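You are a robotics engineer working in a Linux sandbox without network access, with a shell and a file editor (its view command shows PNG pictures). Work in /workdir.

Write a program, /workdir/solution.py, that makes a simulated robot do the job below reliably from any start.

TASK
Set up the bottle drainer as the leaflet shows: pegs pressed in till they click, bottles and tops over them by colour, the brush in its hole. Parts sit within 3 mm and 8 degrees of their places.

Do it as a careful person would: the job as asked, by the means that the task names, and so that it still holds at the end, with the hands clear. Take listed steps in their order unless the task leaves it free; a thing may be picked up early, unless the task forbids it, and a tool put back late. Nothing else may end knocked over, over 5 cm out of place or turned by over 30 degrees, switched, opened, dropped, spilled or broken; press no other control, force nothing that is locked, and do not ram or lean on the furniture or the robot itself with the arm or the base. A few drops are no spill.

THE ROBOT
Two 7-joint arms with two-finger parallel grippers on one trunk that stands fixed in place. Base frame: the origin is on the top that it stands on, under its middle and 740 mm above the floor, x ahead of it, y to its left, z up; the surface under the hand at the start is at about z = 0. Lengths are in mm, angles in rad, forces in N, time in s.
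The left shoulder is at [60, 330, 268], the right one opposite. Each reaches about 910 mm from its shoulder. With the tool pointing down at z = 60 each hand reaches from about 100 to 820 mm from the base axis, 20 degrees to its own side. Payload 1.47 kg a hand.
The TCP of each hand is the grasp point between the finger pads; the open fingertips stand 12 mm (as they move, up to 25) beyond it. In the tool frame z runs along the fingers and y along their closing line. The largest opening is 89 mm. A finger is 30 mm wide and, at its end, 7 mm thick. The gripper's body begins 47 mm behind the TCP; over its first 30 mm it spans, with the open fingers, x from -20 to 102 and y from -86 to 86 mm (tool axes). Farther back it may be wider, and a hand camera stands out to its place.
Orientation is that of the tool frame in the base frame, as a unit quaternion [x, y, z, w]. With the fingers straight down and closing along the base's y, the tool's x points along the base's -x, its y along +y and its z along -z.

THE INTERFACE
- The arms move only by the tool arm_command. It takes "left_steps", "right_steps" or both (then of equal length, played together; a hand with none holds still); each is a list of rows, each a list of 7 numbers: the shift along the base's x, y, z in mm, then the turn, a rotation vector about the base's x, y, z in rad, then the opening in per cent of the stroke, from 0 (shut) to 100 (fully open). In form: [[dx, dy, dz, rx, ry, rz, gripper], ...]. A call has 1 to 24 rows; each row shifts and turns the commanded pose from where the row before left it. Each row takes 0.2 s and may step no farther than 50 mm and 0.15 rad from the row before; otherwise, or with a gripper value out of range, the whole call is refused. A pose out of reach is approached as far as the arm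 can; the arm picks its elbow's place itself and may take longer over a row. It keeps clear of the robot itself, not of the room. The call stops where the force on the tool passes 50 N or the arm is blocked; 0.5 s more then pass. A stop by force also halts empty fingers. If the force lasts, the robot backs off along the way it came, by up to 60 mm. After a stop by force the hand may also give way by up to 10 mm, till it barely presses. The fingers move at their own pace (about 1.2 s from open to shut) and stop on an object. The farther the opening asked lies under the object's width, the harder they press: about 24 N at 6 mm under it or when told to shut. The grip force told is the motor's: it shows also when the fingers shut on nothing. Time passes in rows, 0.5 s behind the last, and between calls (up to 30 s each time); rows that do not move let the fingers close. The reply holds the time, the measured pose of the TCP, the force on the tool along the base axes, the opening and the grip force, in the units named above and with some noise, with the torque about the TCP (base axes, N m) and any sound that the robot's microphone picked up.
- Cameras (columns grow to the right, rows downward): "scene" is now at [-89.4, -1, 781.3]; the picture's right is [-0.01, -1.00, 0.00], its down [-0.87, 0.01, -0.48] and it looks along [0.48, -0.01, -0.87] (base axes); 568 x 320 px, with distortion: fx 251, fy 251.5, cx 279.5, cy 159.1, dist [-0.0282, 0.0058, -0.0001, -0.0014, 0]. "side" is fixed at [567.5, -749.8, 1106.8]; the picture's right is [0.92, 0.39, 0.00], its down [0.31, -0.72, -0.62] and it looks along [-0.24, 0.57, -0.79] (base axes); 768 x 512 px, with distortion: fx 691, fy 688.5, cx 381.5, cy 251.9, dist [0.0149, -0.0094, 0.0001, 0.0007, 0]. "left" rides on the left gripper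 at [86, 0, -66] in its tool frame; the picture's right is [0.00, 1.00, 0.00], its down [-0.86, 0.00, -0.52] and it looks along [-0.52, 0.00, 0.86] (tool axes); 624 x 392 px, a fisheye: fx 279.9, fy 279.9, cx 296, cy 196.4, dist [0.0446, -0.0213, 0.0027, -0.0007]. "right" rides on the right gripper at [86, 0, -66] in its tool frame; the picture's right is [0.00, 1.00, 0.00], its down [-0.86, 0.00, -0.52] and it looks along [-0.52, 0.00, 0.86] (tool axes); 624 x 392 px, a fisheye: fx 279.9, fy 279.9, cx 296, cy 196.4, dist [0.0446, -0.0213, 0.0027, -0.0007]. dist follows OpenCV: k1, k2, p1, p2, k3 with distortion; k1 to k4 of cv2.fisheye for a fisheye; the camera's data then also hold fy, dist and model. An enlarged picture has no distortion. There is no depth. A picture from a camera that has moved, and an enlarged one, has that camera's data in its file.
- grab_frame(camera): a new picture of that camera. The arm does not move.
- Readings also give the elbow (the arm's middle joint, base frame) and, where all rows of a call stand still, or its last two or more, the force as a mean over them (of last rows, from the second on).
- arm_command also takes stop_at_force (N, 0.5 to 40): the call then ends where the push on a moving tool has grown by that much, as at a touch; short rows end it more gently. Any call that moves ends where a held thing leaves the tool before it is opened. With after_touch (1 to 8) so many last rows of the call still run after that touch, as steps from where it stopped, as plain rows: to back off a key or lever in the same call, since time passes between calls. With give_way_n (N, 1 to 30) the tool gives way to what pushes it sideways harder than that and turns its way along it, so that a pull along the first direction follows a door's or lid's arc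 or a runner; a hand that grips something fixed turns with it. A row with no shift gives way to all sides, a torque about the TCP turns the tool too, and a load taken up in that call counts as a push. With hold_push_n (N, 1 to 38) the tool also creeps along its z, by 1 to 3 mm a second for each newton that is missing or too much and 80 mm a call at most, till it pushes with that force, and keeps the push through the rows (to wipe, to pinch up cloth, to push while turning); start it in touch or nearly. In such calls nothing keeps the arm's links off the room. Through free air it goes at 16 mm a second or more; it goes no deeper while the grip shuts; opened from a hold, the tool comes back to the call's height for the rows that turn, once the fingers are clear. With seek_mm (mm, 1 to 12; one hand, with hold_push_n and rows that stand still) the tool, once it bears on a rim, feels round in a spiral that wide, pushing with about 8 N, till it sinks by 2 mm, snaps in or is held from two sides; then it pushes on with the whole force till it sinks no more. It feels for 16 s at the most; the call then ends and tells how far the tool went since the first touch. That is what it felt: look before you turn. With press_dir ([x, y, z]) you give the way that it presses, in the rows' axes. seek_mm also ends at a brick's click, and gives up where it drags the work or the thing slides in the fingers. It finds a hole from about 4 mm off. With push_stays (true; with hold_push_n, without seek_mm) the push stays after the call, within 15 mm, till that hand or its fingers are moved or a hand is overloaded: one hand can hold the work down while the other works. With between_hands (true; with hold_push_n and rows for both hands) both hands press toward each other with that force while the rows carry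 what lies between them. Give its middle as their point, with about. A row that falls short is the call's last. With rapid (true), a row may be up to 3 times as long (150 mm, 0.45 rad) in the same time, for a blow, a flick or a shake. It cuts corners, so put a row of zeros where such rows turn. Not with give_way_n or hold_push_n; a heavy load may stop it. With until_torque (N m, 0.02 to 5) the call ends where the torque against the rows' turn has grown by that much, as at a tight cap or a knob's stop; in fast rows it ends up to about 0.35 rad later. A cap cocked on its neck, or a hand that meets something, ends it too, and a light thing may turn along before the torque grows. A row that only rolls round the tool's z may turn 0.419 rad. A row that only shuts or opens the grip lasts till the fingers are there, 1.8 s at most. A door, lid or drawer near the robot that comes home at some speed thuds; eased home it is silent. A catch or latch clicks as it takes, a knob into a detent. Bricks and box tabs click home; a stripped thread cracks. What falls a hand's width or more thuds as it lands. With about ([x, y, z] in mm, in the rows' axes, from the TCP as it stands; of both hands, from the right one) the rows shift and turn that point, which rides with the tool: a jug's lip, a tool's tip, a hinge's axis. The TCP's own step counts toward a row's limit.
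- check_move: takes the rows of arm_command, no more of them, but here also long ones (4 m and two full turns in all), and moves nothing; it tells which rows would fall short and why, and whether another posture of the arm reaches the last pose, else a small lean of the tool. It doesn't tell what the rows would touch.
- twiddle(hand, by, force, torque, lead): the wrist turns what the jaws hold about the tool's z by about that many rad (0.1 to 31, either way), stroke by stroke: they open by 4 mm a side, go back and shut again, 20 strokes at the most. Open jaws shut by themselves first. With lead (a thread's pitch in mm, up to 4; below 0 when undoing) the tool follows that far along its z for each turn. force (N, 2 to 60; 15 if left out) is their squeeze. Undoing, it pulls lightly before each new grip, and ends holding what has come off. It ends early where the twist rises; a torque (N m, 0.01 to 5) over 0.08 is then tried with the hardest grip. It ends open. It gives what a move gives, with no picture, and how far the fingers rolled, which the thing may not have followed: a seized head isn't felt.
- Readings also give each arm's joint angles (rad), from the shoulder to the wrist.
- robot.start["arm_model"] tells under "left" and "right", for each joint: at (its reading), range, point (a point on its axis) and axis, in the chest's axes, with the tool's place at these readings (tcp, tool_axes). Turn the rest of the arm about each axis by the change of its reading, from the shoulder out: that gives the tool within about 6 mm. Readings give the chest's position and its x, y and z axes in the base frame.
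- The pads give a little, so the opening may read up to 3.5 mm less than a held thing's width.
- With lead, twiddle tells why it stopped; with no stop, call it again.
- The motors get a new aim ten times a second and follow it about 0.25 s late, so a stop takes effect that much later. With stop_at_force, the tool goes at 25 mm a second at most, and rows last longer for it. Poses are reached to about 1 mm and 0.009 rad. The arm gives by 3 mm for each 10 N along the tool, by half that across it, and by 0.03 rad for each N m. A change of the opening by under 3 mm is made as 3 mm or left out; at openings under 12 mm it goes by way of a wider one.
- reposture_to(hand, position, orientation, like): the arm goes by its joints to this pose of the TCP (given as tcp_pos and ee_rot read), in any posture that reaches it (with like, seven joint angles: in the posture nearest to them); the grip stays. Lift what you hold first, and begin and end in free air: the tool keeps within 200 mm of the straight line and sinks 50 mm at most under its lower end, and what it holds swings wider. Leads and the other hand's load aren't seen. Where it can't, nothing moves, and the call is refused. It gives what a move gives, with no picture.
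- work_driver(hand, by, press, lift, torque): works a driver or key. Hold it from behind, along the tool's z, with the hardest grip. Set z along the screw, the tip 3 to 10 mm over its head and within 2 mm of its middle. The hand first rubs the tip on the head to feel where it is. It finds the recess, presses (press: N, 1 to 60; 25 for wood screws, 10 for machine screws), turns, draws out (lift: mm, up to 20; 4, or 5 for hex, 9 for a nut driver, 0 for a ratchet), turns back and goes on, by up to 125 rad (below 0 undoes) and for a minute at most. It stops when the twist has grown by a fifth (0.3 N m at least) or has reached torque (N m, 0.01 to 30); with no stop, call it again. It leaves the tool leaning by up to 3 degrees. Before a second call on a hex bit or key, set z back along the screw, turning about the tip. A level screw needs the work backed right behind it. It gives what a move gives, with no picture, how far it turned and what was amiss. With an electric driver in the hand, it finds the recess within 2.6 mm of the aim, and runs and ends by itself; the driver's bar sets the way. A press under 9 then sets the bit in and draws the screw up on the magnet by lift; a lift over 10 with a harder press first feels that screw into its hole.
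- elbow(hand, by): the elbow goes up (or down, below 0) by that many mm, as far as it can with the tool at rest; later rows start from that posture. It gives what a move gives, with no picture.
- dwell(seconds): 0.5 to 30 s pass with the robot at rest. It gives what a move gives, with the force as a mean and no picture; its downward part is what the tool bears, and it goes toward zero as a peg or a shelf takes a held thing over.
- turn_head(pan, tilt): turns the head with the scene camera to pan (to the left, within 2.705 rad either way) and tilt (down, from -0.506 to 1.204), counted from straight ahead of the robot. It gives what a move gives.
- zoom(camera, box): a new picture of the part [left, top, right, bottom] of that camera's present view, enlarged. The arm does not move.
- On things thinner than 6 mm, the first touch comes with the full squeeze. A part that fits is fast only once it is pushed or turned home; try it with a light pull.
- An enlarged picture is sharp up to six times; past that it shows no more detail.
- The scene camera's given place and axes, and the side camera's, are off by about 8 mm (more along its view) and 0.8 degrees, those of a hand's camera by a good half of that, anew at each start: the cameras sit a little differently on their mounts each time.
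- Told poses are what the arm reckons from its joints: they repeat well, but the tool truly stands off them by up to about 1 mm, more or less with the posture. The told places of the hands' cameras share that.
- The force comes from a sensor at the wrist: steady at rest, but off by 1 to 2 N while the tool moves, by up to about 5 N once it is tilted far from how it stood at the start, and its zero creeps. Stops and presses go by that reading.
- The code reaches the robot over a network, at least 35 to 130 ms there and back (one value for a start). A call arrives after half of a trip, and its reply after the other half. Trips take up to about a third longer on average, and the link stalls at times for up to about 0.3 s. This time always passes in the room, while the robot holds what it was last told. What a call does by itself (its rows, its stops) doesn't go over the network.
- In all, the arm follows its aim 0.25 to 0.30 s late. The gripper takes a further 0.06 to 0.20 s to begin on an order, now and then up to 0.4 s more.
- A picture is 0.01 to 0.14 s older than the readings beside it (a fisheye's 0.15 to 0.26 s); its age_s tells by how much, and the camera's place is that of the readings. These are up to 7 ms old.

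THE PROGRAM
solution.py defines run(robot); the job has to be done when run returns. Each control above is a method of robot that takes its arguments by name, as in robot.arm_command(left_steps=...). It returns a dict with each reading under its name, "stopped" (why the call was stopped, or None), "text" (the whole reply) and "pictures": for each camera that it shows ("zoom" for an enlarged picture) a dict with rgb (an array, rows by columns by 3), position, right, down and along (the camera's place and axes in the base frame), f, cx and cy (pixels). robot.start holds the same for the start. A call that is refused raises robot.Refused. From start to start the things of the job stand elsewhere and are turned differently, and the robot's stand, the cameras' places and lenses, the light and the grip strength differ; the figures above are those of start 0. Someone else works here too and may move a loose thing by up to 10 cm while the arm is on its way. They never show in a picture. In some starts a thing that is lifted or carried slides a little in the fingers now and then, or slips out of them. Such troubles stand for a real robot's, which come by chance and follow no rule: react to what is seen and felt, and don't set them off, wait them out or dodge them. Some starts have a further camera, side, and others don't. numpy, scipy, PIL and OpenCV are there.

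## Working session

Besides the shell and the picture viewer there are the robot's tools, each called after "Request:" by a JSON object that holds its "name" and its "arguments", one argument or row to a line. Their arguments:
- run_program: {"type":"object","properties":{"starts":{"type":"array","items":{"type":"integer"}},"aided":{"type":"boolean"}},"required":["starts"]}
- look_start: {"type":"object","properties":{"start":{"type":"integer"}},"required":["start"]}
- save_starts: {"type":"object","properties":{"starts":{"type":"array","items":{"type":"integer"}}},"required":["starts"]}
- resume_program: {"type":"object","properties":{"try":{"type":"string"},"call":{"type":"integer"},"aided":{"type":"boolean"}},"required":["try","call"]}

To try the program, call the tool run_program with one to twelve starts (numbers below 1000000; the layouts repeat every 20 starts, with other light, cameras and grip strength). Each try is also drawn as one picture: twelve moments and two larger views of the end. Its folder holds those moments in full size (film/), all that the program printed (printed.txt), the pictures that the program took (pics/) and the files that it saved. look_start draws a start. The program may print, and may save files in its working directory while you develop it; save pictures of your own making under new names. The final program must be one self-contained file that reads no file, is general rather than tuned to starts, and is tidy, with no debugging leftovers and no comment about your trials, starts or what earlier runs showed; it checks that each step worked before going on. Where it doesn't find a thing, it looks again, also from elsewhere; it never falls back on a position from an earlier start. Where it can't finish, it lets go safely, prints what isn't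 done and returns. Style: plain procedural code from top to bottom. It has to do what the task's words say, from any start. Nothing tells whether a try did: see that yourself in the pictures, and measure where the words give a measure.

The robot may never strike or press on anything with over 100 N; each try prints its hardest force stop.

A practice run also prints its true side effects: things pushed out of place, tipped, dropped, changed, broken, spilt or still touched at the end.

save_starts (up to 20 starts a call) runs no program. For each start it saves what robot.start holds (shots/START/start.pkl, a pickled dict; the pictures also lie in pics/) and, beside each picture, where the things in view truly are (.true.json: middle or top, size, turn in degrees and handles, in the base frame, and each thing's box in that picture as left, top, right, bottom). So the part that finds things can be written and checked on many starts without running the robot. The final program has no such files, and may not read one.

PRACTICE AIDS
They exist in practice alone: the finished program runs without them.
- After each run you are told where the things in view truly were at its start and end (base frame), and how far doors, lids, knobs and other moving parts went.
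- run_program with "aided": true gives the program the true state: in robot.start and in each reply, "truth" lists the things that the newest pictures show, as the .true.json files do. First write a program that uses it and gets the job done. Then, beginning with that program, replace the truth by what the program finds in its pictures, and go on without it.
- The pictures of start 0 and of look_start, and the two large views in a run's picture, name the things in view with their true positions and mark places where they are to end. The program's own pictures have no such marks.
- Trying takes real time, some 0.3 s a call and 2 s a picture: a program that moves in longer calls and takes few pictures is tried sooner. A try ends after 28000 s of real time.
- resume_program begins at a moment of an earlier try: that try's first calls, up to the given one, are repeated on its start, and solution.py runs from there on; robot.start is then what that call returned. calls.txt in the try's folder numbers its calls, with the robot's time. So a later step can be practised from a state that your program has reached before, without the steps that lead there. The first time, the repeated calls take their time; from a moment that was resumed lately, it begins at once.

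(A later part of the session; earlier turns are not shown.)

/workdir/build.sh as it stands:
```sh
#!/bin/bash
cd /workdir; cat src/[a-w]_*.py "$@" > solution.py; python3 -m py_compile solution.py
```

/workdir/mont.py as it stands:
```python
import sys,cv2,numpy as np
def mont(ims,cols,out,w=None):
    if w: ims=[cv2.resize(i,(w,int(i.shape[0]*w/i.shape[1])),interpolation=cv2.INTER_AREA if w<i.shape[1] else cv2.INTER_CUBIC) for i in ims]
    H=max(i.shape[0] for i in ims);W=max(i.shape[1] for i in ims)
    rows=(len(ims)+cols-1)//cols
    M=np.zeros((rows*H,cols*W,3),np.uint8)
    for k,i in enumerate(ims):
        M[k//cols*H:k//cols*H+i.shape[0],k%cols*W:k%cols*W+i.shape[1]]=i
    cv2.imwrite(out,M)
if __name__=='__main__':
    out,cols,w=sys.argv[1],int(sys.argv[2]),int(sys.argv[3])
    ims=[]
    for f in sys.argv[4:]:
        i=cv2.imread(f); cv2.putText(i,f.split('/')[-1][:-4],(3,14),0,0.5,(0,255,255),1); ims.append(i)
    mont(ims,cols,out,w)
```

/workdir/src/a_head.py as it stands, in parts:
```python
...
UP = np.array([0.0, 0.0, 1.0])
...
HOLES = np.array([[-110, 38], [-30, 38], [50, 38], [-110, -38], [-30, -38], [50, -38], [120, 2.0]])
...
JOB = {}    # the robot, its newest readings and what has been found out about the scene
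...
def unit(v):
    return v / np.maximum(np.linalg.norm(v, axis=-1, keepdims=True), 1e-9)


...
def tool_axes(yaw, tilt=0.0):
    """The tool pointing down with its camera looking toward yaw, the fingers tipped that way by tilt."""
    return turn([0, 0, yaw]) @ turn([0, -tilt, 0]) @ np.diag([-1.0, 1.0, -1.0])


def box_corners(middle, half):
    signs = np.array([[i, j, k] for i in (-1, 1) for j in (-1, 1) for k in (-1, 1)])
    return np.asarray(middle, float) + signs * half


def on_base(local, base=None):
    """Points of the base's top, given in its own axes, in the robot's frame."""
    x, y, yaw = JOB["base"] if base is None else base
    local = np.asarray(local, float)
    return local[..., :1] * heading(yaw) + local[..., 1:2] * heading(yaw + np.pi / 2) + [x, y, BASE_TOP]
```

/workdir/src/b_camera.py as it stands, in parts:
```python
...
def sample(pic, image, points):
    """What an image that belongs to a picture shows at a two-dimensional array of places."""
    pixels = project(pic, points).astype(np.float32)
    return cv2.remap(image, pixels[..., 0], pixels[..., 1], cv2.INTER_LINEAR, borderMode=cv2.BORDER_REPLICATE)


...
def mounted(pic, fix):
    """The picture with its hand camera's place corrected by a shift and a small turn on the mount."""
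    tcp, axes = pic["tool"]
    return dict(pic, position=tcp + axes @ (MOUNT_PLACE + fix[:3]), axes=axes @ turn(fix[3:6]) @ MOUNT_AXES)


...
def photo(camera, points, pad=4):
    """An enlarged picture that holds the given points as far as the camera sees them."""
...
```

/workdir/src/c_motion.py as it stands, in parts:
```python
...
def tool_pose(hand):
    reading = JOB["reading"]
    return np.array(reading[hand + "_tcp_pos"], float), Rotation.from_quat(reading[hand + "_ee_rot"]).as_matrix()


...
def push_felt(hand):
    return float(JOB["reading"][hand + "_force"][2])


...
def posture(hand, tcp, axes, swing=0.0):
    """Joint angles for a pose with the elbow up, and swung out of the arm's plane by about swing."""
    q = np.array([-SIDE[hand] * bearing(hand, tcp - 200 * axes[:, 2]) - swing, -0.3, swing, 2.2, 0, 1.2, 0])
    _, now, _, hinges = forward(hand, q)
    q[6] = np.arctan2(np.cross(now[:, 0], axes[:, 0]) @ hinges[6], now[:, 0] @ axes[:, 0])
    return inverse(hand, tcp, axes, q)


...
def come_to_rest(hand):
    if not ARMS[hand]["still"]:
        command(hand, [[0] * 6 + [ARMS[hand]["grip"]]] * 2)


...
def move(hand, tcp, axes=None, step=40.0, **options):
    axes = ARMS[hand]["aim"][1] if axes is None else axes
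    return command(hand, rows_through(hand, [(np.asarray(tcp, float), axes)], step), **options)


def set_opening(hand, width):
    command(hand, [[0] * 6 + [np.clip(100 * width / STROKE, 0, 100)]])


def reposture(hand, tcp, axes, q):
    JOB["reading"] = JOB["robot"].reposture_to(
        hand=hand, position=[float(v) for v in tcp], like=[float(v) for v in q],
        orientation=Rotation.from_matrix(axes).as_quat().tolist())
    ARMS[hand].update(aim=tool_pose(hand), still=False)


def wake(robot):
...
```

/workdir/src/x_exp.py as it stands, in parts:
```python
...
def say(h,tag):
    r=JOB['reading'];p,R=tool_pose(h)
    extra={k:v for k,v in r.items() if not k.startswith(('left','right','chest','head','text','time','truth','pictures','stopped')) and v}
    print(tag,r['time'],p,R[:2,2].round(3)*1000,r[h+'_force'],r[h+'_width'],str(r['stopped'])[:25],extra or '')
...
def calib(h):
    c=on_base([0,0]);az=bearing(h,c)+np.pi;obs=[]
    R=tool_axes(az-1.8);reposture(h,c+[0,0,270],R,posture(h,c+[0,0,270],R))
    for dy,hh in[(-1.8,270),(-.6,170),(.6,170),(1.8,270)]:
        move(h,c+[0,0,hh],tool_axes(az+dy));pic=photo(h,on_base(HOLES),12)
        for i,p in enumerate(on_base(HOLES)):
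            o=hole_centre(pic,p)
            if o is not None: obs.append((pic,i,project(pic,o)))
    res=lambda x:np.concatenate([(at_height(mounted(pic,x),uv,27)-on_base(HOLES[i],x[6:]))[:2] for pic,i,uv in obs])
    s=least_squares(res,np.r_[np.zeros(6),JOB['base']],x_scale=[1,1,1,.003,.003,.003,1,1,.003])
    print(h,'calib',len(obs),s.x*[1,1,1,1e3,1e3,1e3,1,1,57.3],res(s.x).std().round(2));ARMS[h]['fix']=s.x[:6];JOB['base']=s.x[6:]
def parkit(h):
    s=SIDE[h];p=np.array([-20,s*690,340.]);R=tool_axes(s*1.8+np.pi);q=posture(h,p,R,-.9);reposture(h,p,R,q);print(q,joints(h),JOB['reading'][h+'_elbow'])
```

Request:
{"name": "run_program", "arguments": {
  "starts": [0],
  "aided": true
}}

```text
start 0: the program ran to its end; ended at 153 s after 127 calls; force stops 0; side effects: none; picture: runs/007_start0/film.png
truly, at the start (base frame, mm): drainer base middle [294.0, -50.0, 14.0], turned -176.0 degrees; pink baby bottle middle [347.0, -344.0, 57.0], turned -78.0 degrees; pink bottle top middle [414.0, -239.0, 30.0], turned -78.0 degrees; green baby bottle middle [433.0, -325.0, 57.0], turned -78.0 degrees; green bottle top middle [214.0, -265.0, 30.0], turned -129.0 degrees; blue baby bottle middle [241.0, -365.0, 57.0], turned 169.0 degrees; blue bottle top middle [328.0, -258.0, 30.0], turned -78.0 degrees; teat brush middle [446.0, 292.0, 79.0], turned -87.0 degrees; long peg middle [358.0, 343.0, 54.0], turned -87.0 degrees; long peg middle [361.0, 288.0, 54.0], turned -87.0 degrees; long peg middle [363.0, 233.0, 54.0], turned -87.0 degrees; short peg middle [253.0, 364.0, 11.0], turned -19.0 degrees; short peg middle [225.0, 310.0, 11.0], turned 104.0 degrees; short peg middle [273.0, 229.0, 24.0], turned -87.0 degrees; drainer leaflet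 middle [615.0, -38.0, 133.0], turned -91.0 degrees; grey tray middle [351.0, 288.0, 13.0], turned -87.0 degrees
truly, at the end (base frame, mm): drainer base middle [294.0, -50.0, 14.0], turned -176.0 degrees; pink baby bottle middle [347.0, -344.0, 57.0], turned -78.0 degrees; pink bottle top middle [414.0, -239.0, 30.0], turned -78.0 degrees; green baby bottle middle [433.0, -325.0, 57.0], turned -78.0 degrees; green bottle top middle [214.0, -265.0, 30.0], turned -129.0 degrees; blue baby bottle middle [241.0, -365.0, 57.0], turned 169.0 degrees; blue bottle top middle [328.0, -258.0, 30.0], turned -78.0 degrees; teat brush middle [445.0, 292.0, 79.0], turned -87.0 degrees; long peg middle [358.0, 343.0, 54.0], turned -87.0 degrees; long peg middle [219.0, -8.0, 34.0], turned 123.0 degrees; long peg middle [363.0, 233.0, 54.0], turned -87.0 degrees; short peg middle [253.0, 364.0, 11.0], turned 70.0 degrees; short peg middle [226.0, 311.0, 11.0], turned 14.0 degrees; short peg middle [273.0, 229.0, 24.0], turned -87.0 degrees; drainer leaflet middle [615.0, -38.0, 133.0], turned -91.0 degrees; soap block middle [177.0, -785.0, 17.0], turned 0.0 degrees
 -0.28  1.47  0.29] [-23.0, -265.1, 547.1]
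left calib 28 [  -3.26   -6.3     1.84   -0.12    0.13 -103.36  293.72  -48.57 -170.24] 0.08
tip89 65.0 [283.3 -51.1  39.2] [ 0. -0.] [0.0, 0.1, 0.6] 88.9 stopped in row 12 (left h 
tip66 70.0 [283.6 -50.3  46.6] [0. 0.] [0.5, 0.1, 0.8] 66.0 stopped in row 8 (left ha 
tip50 75.0 [284.5 -50.3  49.9] [-0. -3.] [0.0, 0.1, 0.5] 49.9 stopped in row 7 (left ha 
tip30 79.4 [283.8 -50.2  51.8] [-0. -3.] [0.0, 0.2, 0.5] 29.9 stopped in row 6 (left ha 
tip14 83.9 [283.4 -50.6  52.3] [-0. -3.] [-0.1, 0.5, 2.3] 14.0 stopped in row 6 (left ha 
tip0 88.5 [284.2 -50.3  51.4] [-0. -3.] [-0.1, 0.1, 0.6] 0.0 stopped in row 6 (left ha 
over 110.5 [330.3 -80.8 125.2] [0. 0.] [-0.1, 0.0, 0.5] 14.0 None 
[329.73 -80.93  27.  ]
z119.0 111.3 [330.4 -81.3 119.3] [0. 0.] [0.1, -0.1, 0.3] 14.0 None 
z117.5 112.1 [330.3 -81.4 118.4] [0. 0.] [0.1, 0.0, 0.7] 14.0 None 
z116.0 112.9 [330.4 -81.5 118.4] [-2.  2.] [-0.7, 1.1, 4.5] 14.0 None 
z114.5 113.7 [330.4 -81.3 118.4] [-2. -2.] [-1.2, 0.7, 5.9] 14.0 None 
z113.0 114.5 [330.8 -81.6 118.4] [-2. -0.] [-1.7, 1.6, 9.4] 14.0 None 
z111.5 115.3 [331.5 -81.8 118. ] [0. 0.] [-1.5, 2.4, 11.2] 14.0 None 
z110.0 116.1 [331.7 -82.2 117.9] [2. 0.] [-1.7, 3.2, 14.5] 14.0 None 
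open 118.8 [331.5 -82.  117.8] [-2. -0.] [0.0, 0.1, 0.5] 34.8 None 
top 126.2 [330.  -80.8 110.2] [-2. -0.] [0.1, 0.3, 0.6] 0.0 None 
z108.7 127.0 [330.  -80.8 109. ] [0. 0.] [0.1, 0.2, 0.5] 0.0 None 
z107.2 127.8 [330.2 -80.9 107.3] [0. 0.] [0.2, 0.0, 0.2] 0.0 None 
z105.7 128.6 [330.1 -81.  105.6] [0. 0.] [0.1, 0.1, 0.5] 0.0 None 
z104.2 129.3 [329.9 -80.9 104.6] [0. 0.] [0.0, 0.1, 0.2] 0.0 None 
z102.7 130.2 [330.4 -80.8 103.4] [-2. -0.] [0.0, 0.0, 0.4] 0.0 None 
z101.2 130.9 [330.2 -80.9 101.2] [-2. -0.] [0.1, 0.4, 0.5] 0.0 None 
z99.7 131.7 [330.2 -81.  100.2] [0. 0.] [0.2, 0.3, 0.5] 0.0 None 
z98.2 132.5 [330.1 -81.1  99.1] [0. 0.] [0.1, 0.2, 0.6] 0.0 None 
z96.7 133.3 [330.2 -81.1  96.9] [-2. -0.] [0.0, 0.4, 0.7] 0.0 None 
z95.2 134.1 [330.1 -81.1  95.8] [0. 0.] [0.0, 0.2, 0.5] 0.0 None 
z93.7 134.9 [330.2 -81.1  93.2] [-2. -0.] [0.0, 0.2, 0.5] 0.0 None 
z92.2 135.7 [330.4 -81.2  92.4] [0. 0.] [0.0, 0.0, 0.5] 0.0 None 
z90.7 136.5 [330.1 -81.1  91.6] [0. 0.] [-0.3, 0.0, 0.7] 0.0 None 
z89.2 137.3 [330.3 -81.3  88.6] [-2. -0.] [-0.2, 0.1, 0.7] 0.0 None 
z87.7 138.1 [330.4 -81.2  88.2] [0. 0.] [-0.2, 0.2, 0.5] 0.0 None 
z86.2 138.9 [330.5 -81.1  86.8] [0. 0.] [0.0, 0.2, 0.5] 0.0 None 
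[[4.0, 103.0], [27.0, 41.0], [4.0, 103.0]]
```

```bash
cd /workdir; d=$(ls -d runs/* | tail -1); head -n 30 $d/printed.txt | cut -c1-200
```

```text
[-0.96 -0.49 -0.64  2.08 -0.29  1.47  0.29] [-0.95 -0.5  -0.65  2.08 -0.29  1.47  0.29] [-25.8, -265.0, 544.9]
[-0.96 -0.49 -0.64  2.08 -0.28  1.47  0.29] [-0.96 -0.49 -0.64  2.08 -0.28  1.47  0.29] [-24.0, 265.0, 546.0]
right calib 28 [   0.      2.66   -1.82    4.3    -6.84   44.12  293.85  -48.63 -178.69] 0.06
[-0.96 -0.49 -0.64  2.08 -0.29  1.47  0.29] [-0.96 -0.49 -0.64  2.08 -0.28  1.47  0.29] [-23.0, -265.1, 547.1]
left calib 28 [  -3.26   -6.3     1.84   -0.12    0.13 -103.36  293.72  -48.57 -170.24] 0.08
tip89 65.0 [283.3 -51.1  39.2] [ 0. -0.] [0.0, 0.1, 0.6] 88.9 stopped in row 12 (left h 
tip66 70.0 [283.6 -50.3  46.6] [0. 0.] [0.5, 0.1, 0.8] 66.0 stopped in row 8 (left ha 
tip50 75.0 [284.5 -50.3  49.9] [-0. -3.] [0.0, 0.1, 0.5] 49.9 stopped in row 7 (left ha 
tip30 79.4 [283.8 -50.2  51.8] [-0. -3.] [0.0, 0.2, 0.5] 29.9 stopped in row 6 (left ha 
tip14 83.9 [283.4 -50.6  52.3] [-0. -3.] [-0.1, 0.5, 2.3] 14.0 stopped in row 6 (left ha 
tip0 88.5 [284.2 -50.3  51.4] [-0. -3.] [-0.1, 0.1, 0.6] 0.0 stopped in row 6 (left ha 
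over 110.5 [330.3 -80.8 125.2] [0. 0.] [-0.1, 0.0, 0.5] 14.0 None 
[329.73 -80.93  27.  ]
z119.0 111.3 [330.4 -81.3 119.3] [0. 0.] [0.1, -0.1, 0.3] 14.0 None 
z117.5 112.1 [330.3 -81.4 118.4] [0. 0.] [0.1, 0.0, 0.7] 14.0 None 
z116.0 112.9 [330.4 -81.5 118.4] [-2.  2.] [-0.7, 1.1, 4.5] 14.0 None 
z114.5 113.7 [330.4 -81.3 118.4] [-2. -2.] [-1.2, 0.7, 5.9] 14.0 None 
z113.0 114.5 [330.8 -81.6 118.4] [-2. -0.] [-1.7, 1.6, 9.4] 14.0 None 
z111.5 115.3 [331.5 -81.8 118. ] [0. 0.] [-1.5, 2.4, 11.2] 14.0 None 
z110.0 116.1 [331.7 -82.2 117.9] [2. 0.] [-1.7, 3.2, 14.5] 14.0 None 
open 118.8 [331.5 -82.  117.8] [-2. -0.] [0.0, 0.1, 0.5] 34.8 None 
top 126.2 [330.  -80.8 110.2] [-2. -0.] [0.1, 0.3, 0.6] 0.0 None 
z108.7 127.0 [330.  -80.8 109. ] [0. 0.] [0.1, 0.2, 0.5] 0.0 None 
z107.2 127.8 [330.2 -80.9 107.3] [0. 0.] [0.2, 0.0, 0.2] 0.0 None 
z105.7 128.6 [330.1 -81.  105.6] [0. 0.] [0.1, 0.1, 0.5] 0.0 None 
z104.2 129.3 [329.9 -80.9 104.6] [0. 0.] [0.0, 0.1, 0.2] 0.0 None 
z102.7 130.2 [330.4 -80.8 103.4] [-2. -0.] [0.0, 0.0, 0.4] 0.0 None 
z101.2 130.9 [330.2 -80.9 101.2] [-2. -0.] [0.1, 0.4, 0.5] 0.0 None 
z99.7 131.7 [330.2 -81.  100.2] [0. 0.] [0.2, 0.3, 0.5] 0.0 None 
z98.2 132.5 [330.1 -81.1  99.1] [0. 0.] [0.1, 0.2, 0.6] 0.0 None 
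```

```bash
cd /workdir; cat > dev.py <<'E'
import json,glob,pickle,sys
exec(''.join(open(f).read() for f in sorted(glob.glob('/workdir/src/[a-w]_*.py'))))
from mont import mont
np.set_printoptions(precision=2,suppress=True,linewidth=200)
def load(f):
    f=f[:-4] if f.endswith('.png') else f
    c={k:(np.array(v,float) if isinstance(v,list) else v) for k,v in json.load(open(f+'.json')).items()}
    c['rgb']=cv2.imread(f+'.png')[...,::-1].copy();c['axes']=np.c_[c['right'],c['down'],c['along']];return c
def truth(s):
    T={}
    for f in glob.glob(f'/workdir/shots/{s%20}/pics/*.true.json'):
        for t in json.load(open(f))['things']: T[(t['name'],tuple(t.get('centre',[0])))]=t
    return list(T.values())
def things(name,T): return [t for t in T if t['name']==name]
def plane_view(pic,o,u,v,ur,vr,step,grid=10):
    U,V=np.meshgrid(np.arange(ur[0],ur[1],step),np.arange(vr[1],vr[0],-step))
    im=sample(pic,pic['rgb'],o+U[...,None]*u+V[...,None]*v)[...,::-1].copy();ov=im.copy()
    for a in range(int(np.ceil(ur[0]/grid))*grid,int(ur[1]),grid):
        x=int(round((a-ur[0])/step));cv2.line(ov,(x,0),(x,9999),(255,255,0),1)
        if a%(2*grid)==0:cv2.putText(im,str(a),(x,10),0,.35,(0,0,255));cv2.putText(ov,str(a),(x,10),0,.35,(0,0,255))
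    for a in range(int(np.ceil(vr[0]/grid))*grid,int(vr[1]),grid):
        y=int(round((vr[1]-a)/step));cv2.line(ov,(0,y),(9999,y),(255,255,0),1);cv2.putText(im,str(a),(0,y),0,.35,(0,0,255));cv2.putText(ov,str(a),(0,y),0,.35,(0,0,255))
    return cv2.addWeighted(im,.75,ov,.25,0)
E
python3 - <<'E' 2>&1 | tail
from dev import *
D=pickle.load(open('runs/007_start0/d.pkl','rb'));ims=[]
for k in D:
    if k[0]=='hand':
        p,R=D[k]['tool'];d=unit(p-D[k]['position']);u=R[:,1] if abs(d@R[:,0])>abs(d@R[:,1]) else R[:,0];print(k,d@R)
        ims.append(plane_view(D[k],p,u,-R[:,2],(-110,130),(-40,220),.6,20))
mont(ims,4,'tmp/a.png')
ims=[]
for k,p,h,st in[('blue bottle top',[328,-258,4],60,.15),('green baby bottle',[433,-325,4],115,.22),('brush',[446,292,4],160,.3),('short',[273,229,4],45,.12)]:
    c=dict(D[k]);A=np.c_[c['right'],c['down'],c['along']];c=mounted(c,np.array([-2.3,0,0,0,0,0]) if 0 else np.zeros(6));p=np.array(p,float)
    d=unit(p+[0,0,h/2]-c['position']);u=unit(np.cross(d,UP));print(k,np.degrees(np.arcsin(d[2])))
    ims.append(plane_view(c,p,u,UP,(-200*st,200*st),(-12,h),st,5))
mont(ims,4,'tmp/b.png')
E
```

```text
('hand', 3, 89) [ 0.01 -0.1   1.  ]
('hand', 3, 14) [ 0.01 -0.1   1.  ]
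('hand', 2, 89) [-0.1  -0.01  1.  ]
('hand', 2, 14) [-0.1  -0.01  1.  ]
blue bottle top -20.843867472525957
green baby bottle -12.474064916629656
brush -14.412780864550571
short -27.4711383002138
```

View /workdir/tmp/a.png

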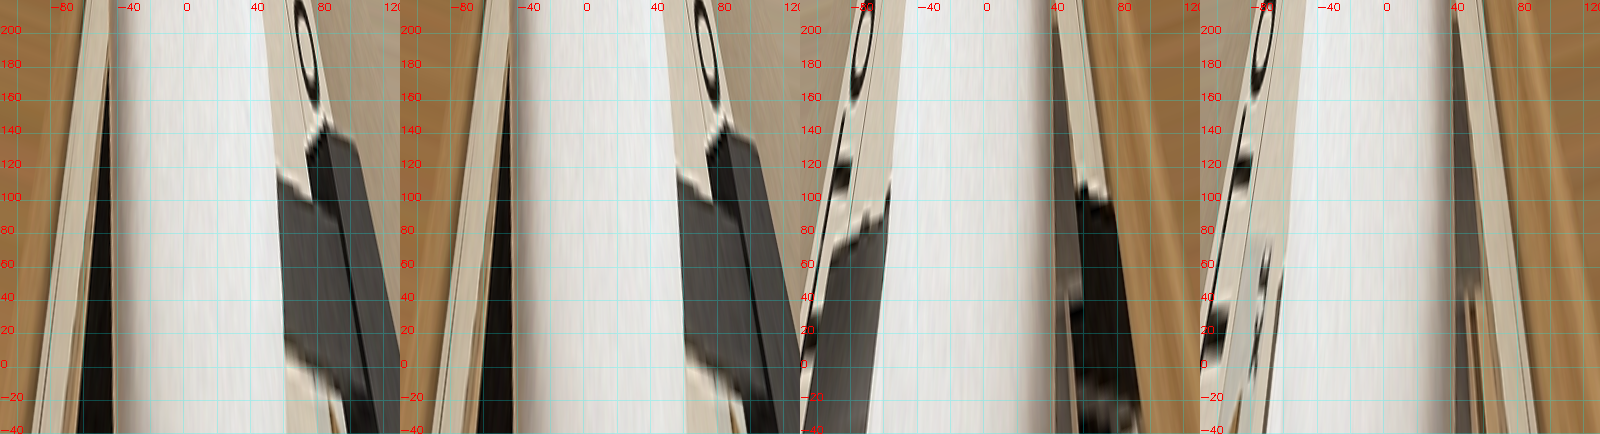

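View /workdir/tmp/b.png

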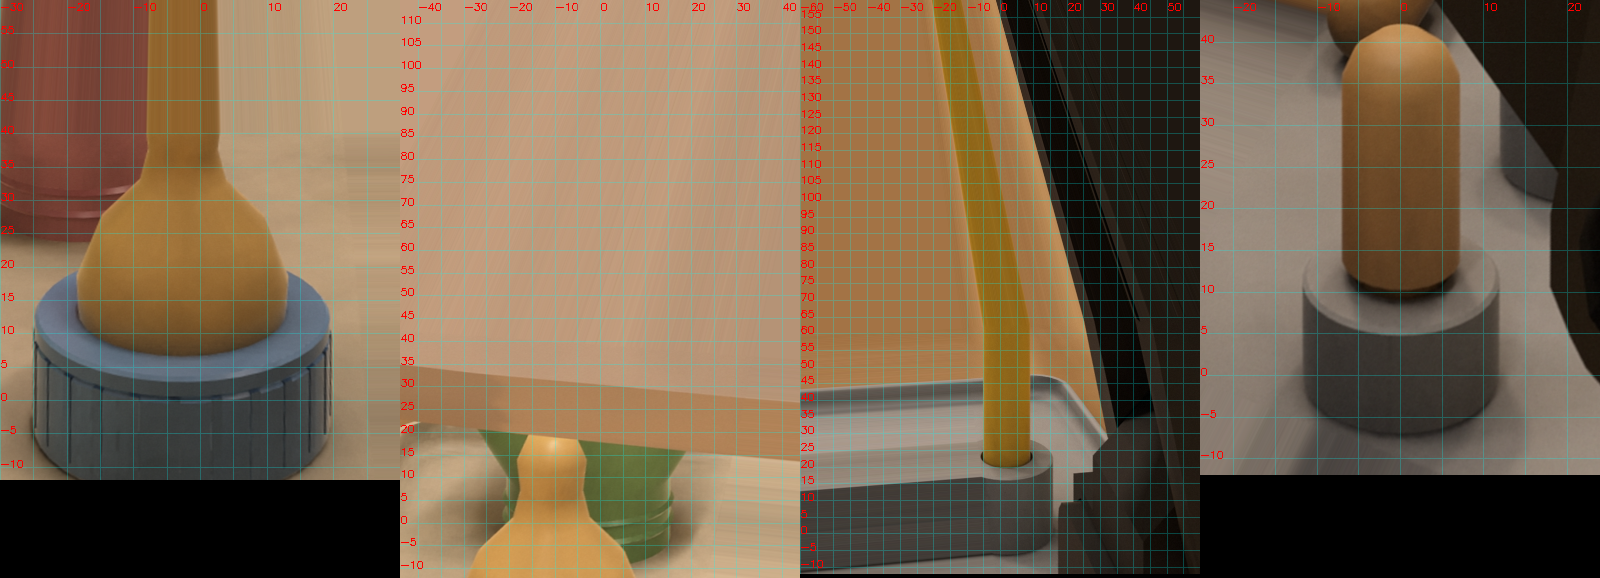

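```bash
cd /workdir
python3 - <<'E'
s=open('src/x_exp.py').read()
s=s.replace("for dy,hh in[(-1.8,270),(-.6,170),(.6,170),(1.8,270)]:","for dy,hh,u in[(-1.8,270,70),(-.6,170,-50),(.6,170,50),(1.8,270,-70)]:").replace("move(h,c+[0,0,hh],tool_axes(az+dy))","move(h,on_base([u,0])+[0,0,hh],tool_axes(az+dy))").replace("posture(h,p,R,-.9)","posture(h,p,R,.9)")
open('src/x_exp.py','w').write(s)
E
cat > src/x5.py <<'E'
def run(robot):
    wake(robot);T=robot.start['truth'];B=things('drainer base',T)[0];JOB['base']=np.r_[B['centre'][:2],np.radians(B['yaw'])];D={}
    parkit('right');parkit('left');robot.grab_frame(camera='scene')
    h='right';calib(h)
    p=np.array([300,-130,250.]);R=tool_axes(-1.57,.6);reposture(h,p,R,posture(h,p,R,.5));move(h,[300,-150,70])
    for n in('blue bottle top','blue baby bottle'):
        t=things(n,T)[0];D[n]=photo(h,box_corners(t['centre'],np.array(t['size'])/2))
    move(h,p)
    p=np.array([380,-200,330.]);R=tool_axes(1.57,1.0);reposture(h,p,R,posture(h,p,R,0))
    p=np.array([380,200,320.]);R=tool_axes(1.57);reposture('left',p,R,posture('left',p,R,0))
    for yaw in(np.pi/2,np.pi):
      R=tool_axes(yaw);move('left',p,R)
      for w in(89,14):
        set_opening('left',w);D['hand',round(yaw),w]=dict(photo(h,box_corners([20,0,-80],[90,90,110])@R.T+p),tool=tool_pose('left'))
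    parkit('left');move(h,[420,100,260],tool_axes(1.57,.6));move(h,[420,130,100]);D['brush']=photo(h,box_corners([446,292,79],[15,15,75]));D['long']=photo(h,box_corners([363,233,54],[10,10,52]));move(h,[400,50,300])
    parkit(h);h='left';set_opening(h,89);calib(h)
    set_opening(h,40);move(h,[361,288,220],tool_axes(np.pi));move(h,[361,288,130]);move(h,[361,288,95],step=10);set_opening(h,0);move(h,[361,288,220])
    H=on_base(HOLES[1]);move(h,[*H[:2],220]);move(h,[*H[:2],125]);come_to_rest(h);say(h,'over');print(H)
    D['over']=photo(h,box_corners(H+[0,0,50],[15,15,55]))
    for z in np.arange(118,98,-1.5):
        move(h,[*H[:2],z]);say(h,f'z{z}')
        if push_felt(h)>14:break
    D['in']=photo(h,box_corners(H+[0,0,10],[15,15,15]))
    set_opening(h,35);say(h,'open');move(h,[*H[:2],170],step=15);set_opening(h,0)
    move(h,[*H[:2],110],step=3,stop_at_force=3);say(h,'top');z0=tool_pose(h)[0][2]
    for z in np.arange(z0-2,z0-22,-2):
        move(h,[*H[:2],z]);say(h,f'z{z:.1f}')
        if push_felt(h)>38:break
    move(h,[*H[:2],250]);r=robot.grab_frame(camera=h);print([t['foot_top_z'] for t in things('long peg',r['truth'])])
    pickle.dump(D,open('d.pkl','wb'))
E
./build.sh src/x_exp.py src/x5.py
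```

```text
(no output)
```

Request:
{"name": "run_program", "arguments": {
  "starts": [0],
  "aided": true
}}

```text
start 0: the program ran to its end; ended at 129 s after 98 calls; force stops 0; side effects: none; picture: runs/008_start0/film.png
truly, at the start (base frame, mm): drainer base middle [294.0, -50.0, 14.0], turned -176.0 degrees; pink baby bottle middle [347.0, -344.0, 57.0], turned -78.0 degrees; pink bottle top middle [414.0, -239.0, 30.0], turned -78.0 degrees; green baby bottle middle [433.0, -325.0, 57.0], turned -78.0 degrees; green bottle top middle [214.0, -265.0, 30.0], turned -129.0 degrees; blue baby bottle middle [241.0, -365.0, 57.0], turned 169.0 degrees; blue bottle top middle [328.0, -258.0, 30.0], turned -78.0 degrees; teat brush middle [446.0, 292.0, 79.0], turned -87.0 degrees; long peg middle [358.0, 343.0, 54.0], turned -87.0 degrees; long peg middle [361.0, 288.0, 54.0], turned -87.0 degrees; long peg middle [363.0, 233.0, 54.0], turned -87.0 degrees; short peg middle [253.0, 364.0, 11.0], turned -19.0 degrees; short peg middle [225.0, 310.0, 11.0], turned 104.0 degrees; short peg middle [273.0, 229.0, 24.0], turned -87.0 degrees; drainer leaflet middle [615.0, -38.0, 133.0], turned -91.0 degrees; grey tray middle [351.0, 288.0, 13.0], turned -87.0 degrees
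truly, at the end (base frame, mm): drainer base middle [294.0, -50.0, 14.0], turned -176.0 degrees; pink baby bottle middle [347.0, -344.0, 57.0], turned -78.0 degrees; pink bottle top middle [414.0, -239.0, 30.0], turned -78.0 degrees; green baby bottle middle [433.0, -325.0, 57.0], turned -78.0 degrees; green bottle top middle [214.0, -265.0, 30.0], turned -129.0 degrees; blue baby bottle middle [241.0, -365.0, 57.0], turned 169.0 degrees; blue bottle top middle [328.0, -258.0, 30.0], turned -78.0 degrees; teat brush middle [445.0, 292.0, 79.0], turned -87.0 degrees; long peg middle [358.0, 343.0, 54.0], turned -87.0 degrees; long peg middle [326.0, -84.0, 65.0], turned -87.0 degrees; long peg middle [363.0, 233.0, 54.0], turned -87.0 degrees; short peg middle [253.0, 366.0, 11.0], turned 71.0 degrees; short peg middle [226.0, 311.0, 11.0], turned 15.0 degrees; short peg middle [273.0, 229.0, 24.0], turned -87.0 degrees; cream tray middle [337.0, -301.0, 6.0], turned -78.0 degrees; drainer leaflet middle [615.0, -38.0, 133.0], turned -91.0 degrees
[-2.5  -0.46  0.56  2.08  0.24  1.46 -0.23] [148.2, -299.0, 550.9]
[-2.62 -0.49  0.64  2.08  0.28  1.47 -0.27] [-2.5  -0.46  0.56  2.08  0.24  1.46 -0.22] [148.0, 299.0, 551.0]
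right calib 27 [  -0.17   -0.6    -1.83    4.44   -5.93    4.62  293.82  -48.66 -176.42] 0.08
[-2.62 -0.49  0.64  2.08  0.28  1.47 -0.27] [-2.51 -0.46  0.56  2.08  0.24  1.46 -0.22] [149.2, 299.9, 551.0]
[-2.62 -0.49  0.64  2.08  0.29  1.47 -0.27] [-2.51 -0.46  0.56  2.08  0.24  1.46 -0.23] [149.0, -299.1, 550.0]
left calib 27 [  -3.78    2.65    1.69    0.26    2.33    2.75  293.88  -48.62 -176.32] 0.04
over 100.7 [326.5 -85.2 124.4] [2. 0.] [0.0, -0.1, 0.4] 14.0 None 
[326.27 -84.61  27.  ]
z118.0 101.5 [326.8 -85.5 116.6] [2. 0.] [-0.2, 0.0, 0.5] 14.0 None 
z116.5 102.3 [326.9 -85.4 115.9] [2. 0.] [0.0, 0.5, 1.1] 14.0 None 
z115.0 103.1 [326.9 -85.2 113.7] [2. 2.] [0.3, 0.8, 1.6] 14.0 None 
z113.5 103.9 [327.  -85.2 113.4] [2. 2.] [0.0, 0.9, 2.8] 14.0 None 
z112.0 104.7 [327.  -85.3 112.3] [2. 6.] [-0.2, 1.9, 3.8] 14.0 None 
z110.5 105.5 [327.  -85.2 111.7] [-0.  4.] [-0.9, 2.1, 6.0] 14.0 None 
z109.0 106.3 [327.  -85.4 109.6] [-0.  4.] [-0.4, 1.6, 4.5] 14.0 None 
z107.5 107.1 [327.  -85.4 109.3] [-0.  4.] [-0.7, 2.1, 6.4] 14.0 None 
z106.0 107.9 [326.9 -85.4 108.8] [-0.  4.] [-1.0, 2.6, 7.9] 14.0 None 
z104.5 108.7 [326.9 -85.7 108.4] [-0.  6.] [-1.3, 3.2, 10.0] 14.0 None 
z103.0 109.5 [327.1 -86.  108.1] [2. 6.] [-1.0, 3.6, 11.4] 14.0 None 
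z101.5 110.3 [327.1 -86.  107.5] [2. 4.] [-1.4, 3.7, 12.8] 14.0 None 
z100.0 111.1 [327.4 -86.4 107. ] [2. 6.] [-1.6, 4.3, 15.2] 14.0 None 
open 113.7 [327.3 -86.2 106.9] [2. 6.] [0.0, 0.2, 0.3] 34.8 None 
top 119.6 [327.  -85.9 140.1] [ 2. -2.] [-0.2, 0.0, 1.1] 0.0 stopped in row 12 (left h 
z138.1 120.4 [326.2 -85.4 140. ] [ 4. -4.] [0.1, -0.1, 3.7] 0.0 None 
z136.1 121.2 [326.1 -85.4 140. ] [ 6. -6.] [0.1, -0.1, 6.5] 0.0 None 
z134.1 122.0 [327.  -86.2 140.1] [ 8. -8.] [-0.5, 0.2, 9.2] 0.0 None 
z132.1 122.8 [327.1 -86.7 139.9] [  8. -12.] [0.3, 0.2, 11.8] 0.0 None 
z130.1 123.6 [327.8 -87.3 139.5] [ 10. -14.] [0.0, 0.7, 15.0] 0.0 None 
z128.1 124.4 [328.1 -87.7 139.4] [ 10. -14.] [-0.3, 1.1, 16.7] 0.0 None 
z126.1 125.2 [328.2 -87.8 139.4] [ 12. -18.] [-0.1, 1.0, 19.4] 0.0 None 
z124.1 126.0 [329.  -88.3 139.5] [ 14. -18.] [-0.2, 1.7, 22.1] 0.0 None 
z122.1 126.8 [329.8 -89.2 139.2] [ 14. -20.] [-0.4, 2.4, 25.6] 0.0 None 
z120.1 127.6 [329.9 -89.5 139.1] [ 16. -20.] [-1.0, 3.3, 28.7] 0.0 None 
[[4.0, 103.0], [16.0, 115.0], [4.0, 103.0]]
```

```bash
cd /workdir; grep -n -E " (119|120)\.[0-9] s" runs/008_start0/calls.txt; python3 - <<'E' 2>&1 | tail
from dev import *
D=pickle.load(open('runs/008_start0/d.pkl','rb'));ims=[]
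for k in D:
    if k[0]=='hand':
        p,R=D[k]['tool'];d=unit(p-D[k]['position']);u=R[:,1] if abs(d@R[:,0])>abs(d@R[:,1]) else R[:,0];print(k,d@R)
        ims.append(plane_view(D[k],p,u,-R[:,2],(-110,130),(-40,220),.6,20))
mont(ims,4,'tmp/a.png')
ims=[]
for k,p,h,st in[('blue bottle top',[328,-258,4],60,.14),('blue baby bottle',[241,-365,4],115,.22),('brush',[446,292,4],160,.3),('long',[363,233,4],105,.2)]:
    c=dict(D[k]);p=np.array(p,float)
    d=unit(p+[0,0,h/2]-c['position']);u=unit(np.cross(d,UP));print(k,np.degrees(np.arcsin(d[2])))
    ims.append(plane_view(c,p,u,UP,(-180*st,180*st),(-12,h),st,5))
mont(ims,4,'tmp/b.png')
E
```

```text
86:86 119.6 s arm_command
87:87 120.4 s arm_command
('hand', 2, 89) [-1.   -0.   -0.05]
('hand', 2, 14) [-1.   -0.   -0.05]
('hand', 3, 89) [ 0.   -1.   -0.06]
('hand', 3, 14) [ 0.   -1.   -0.06]
blue bottle top -11.073709845937383
blue baby bottle -2.6860217999651406
brush -4.9457298691656675
long -13.083446525628098
```

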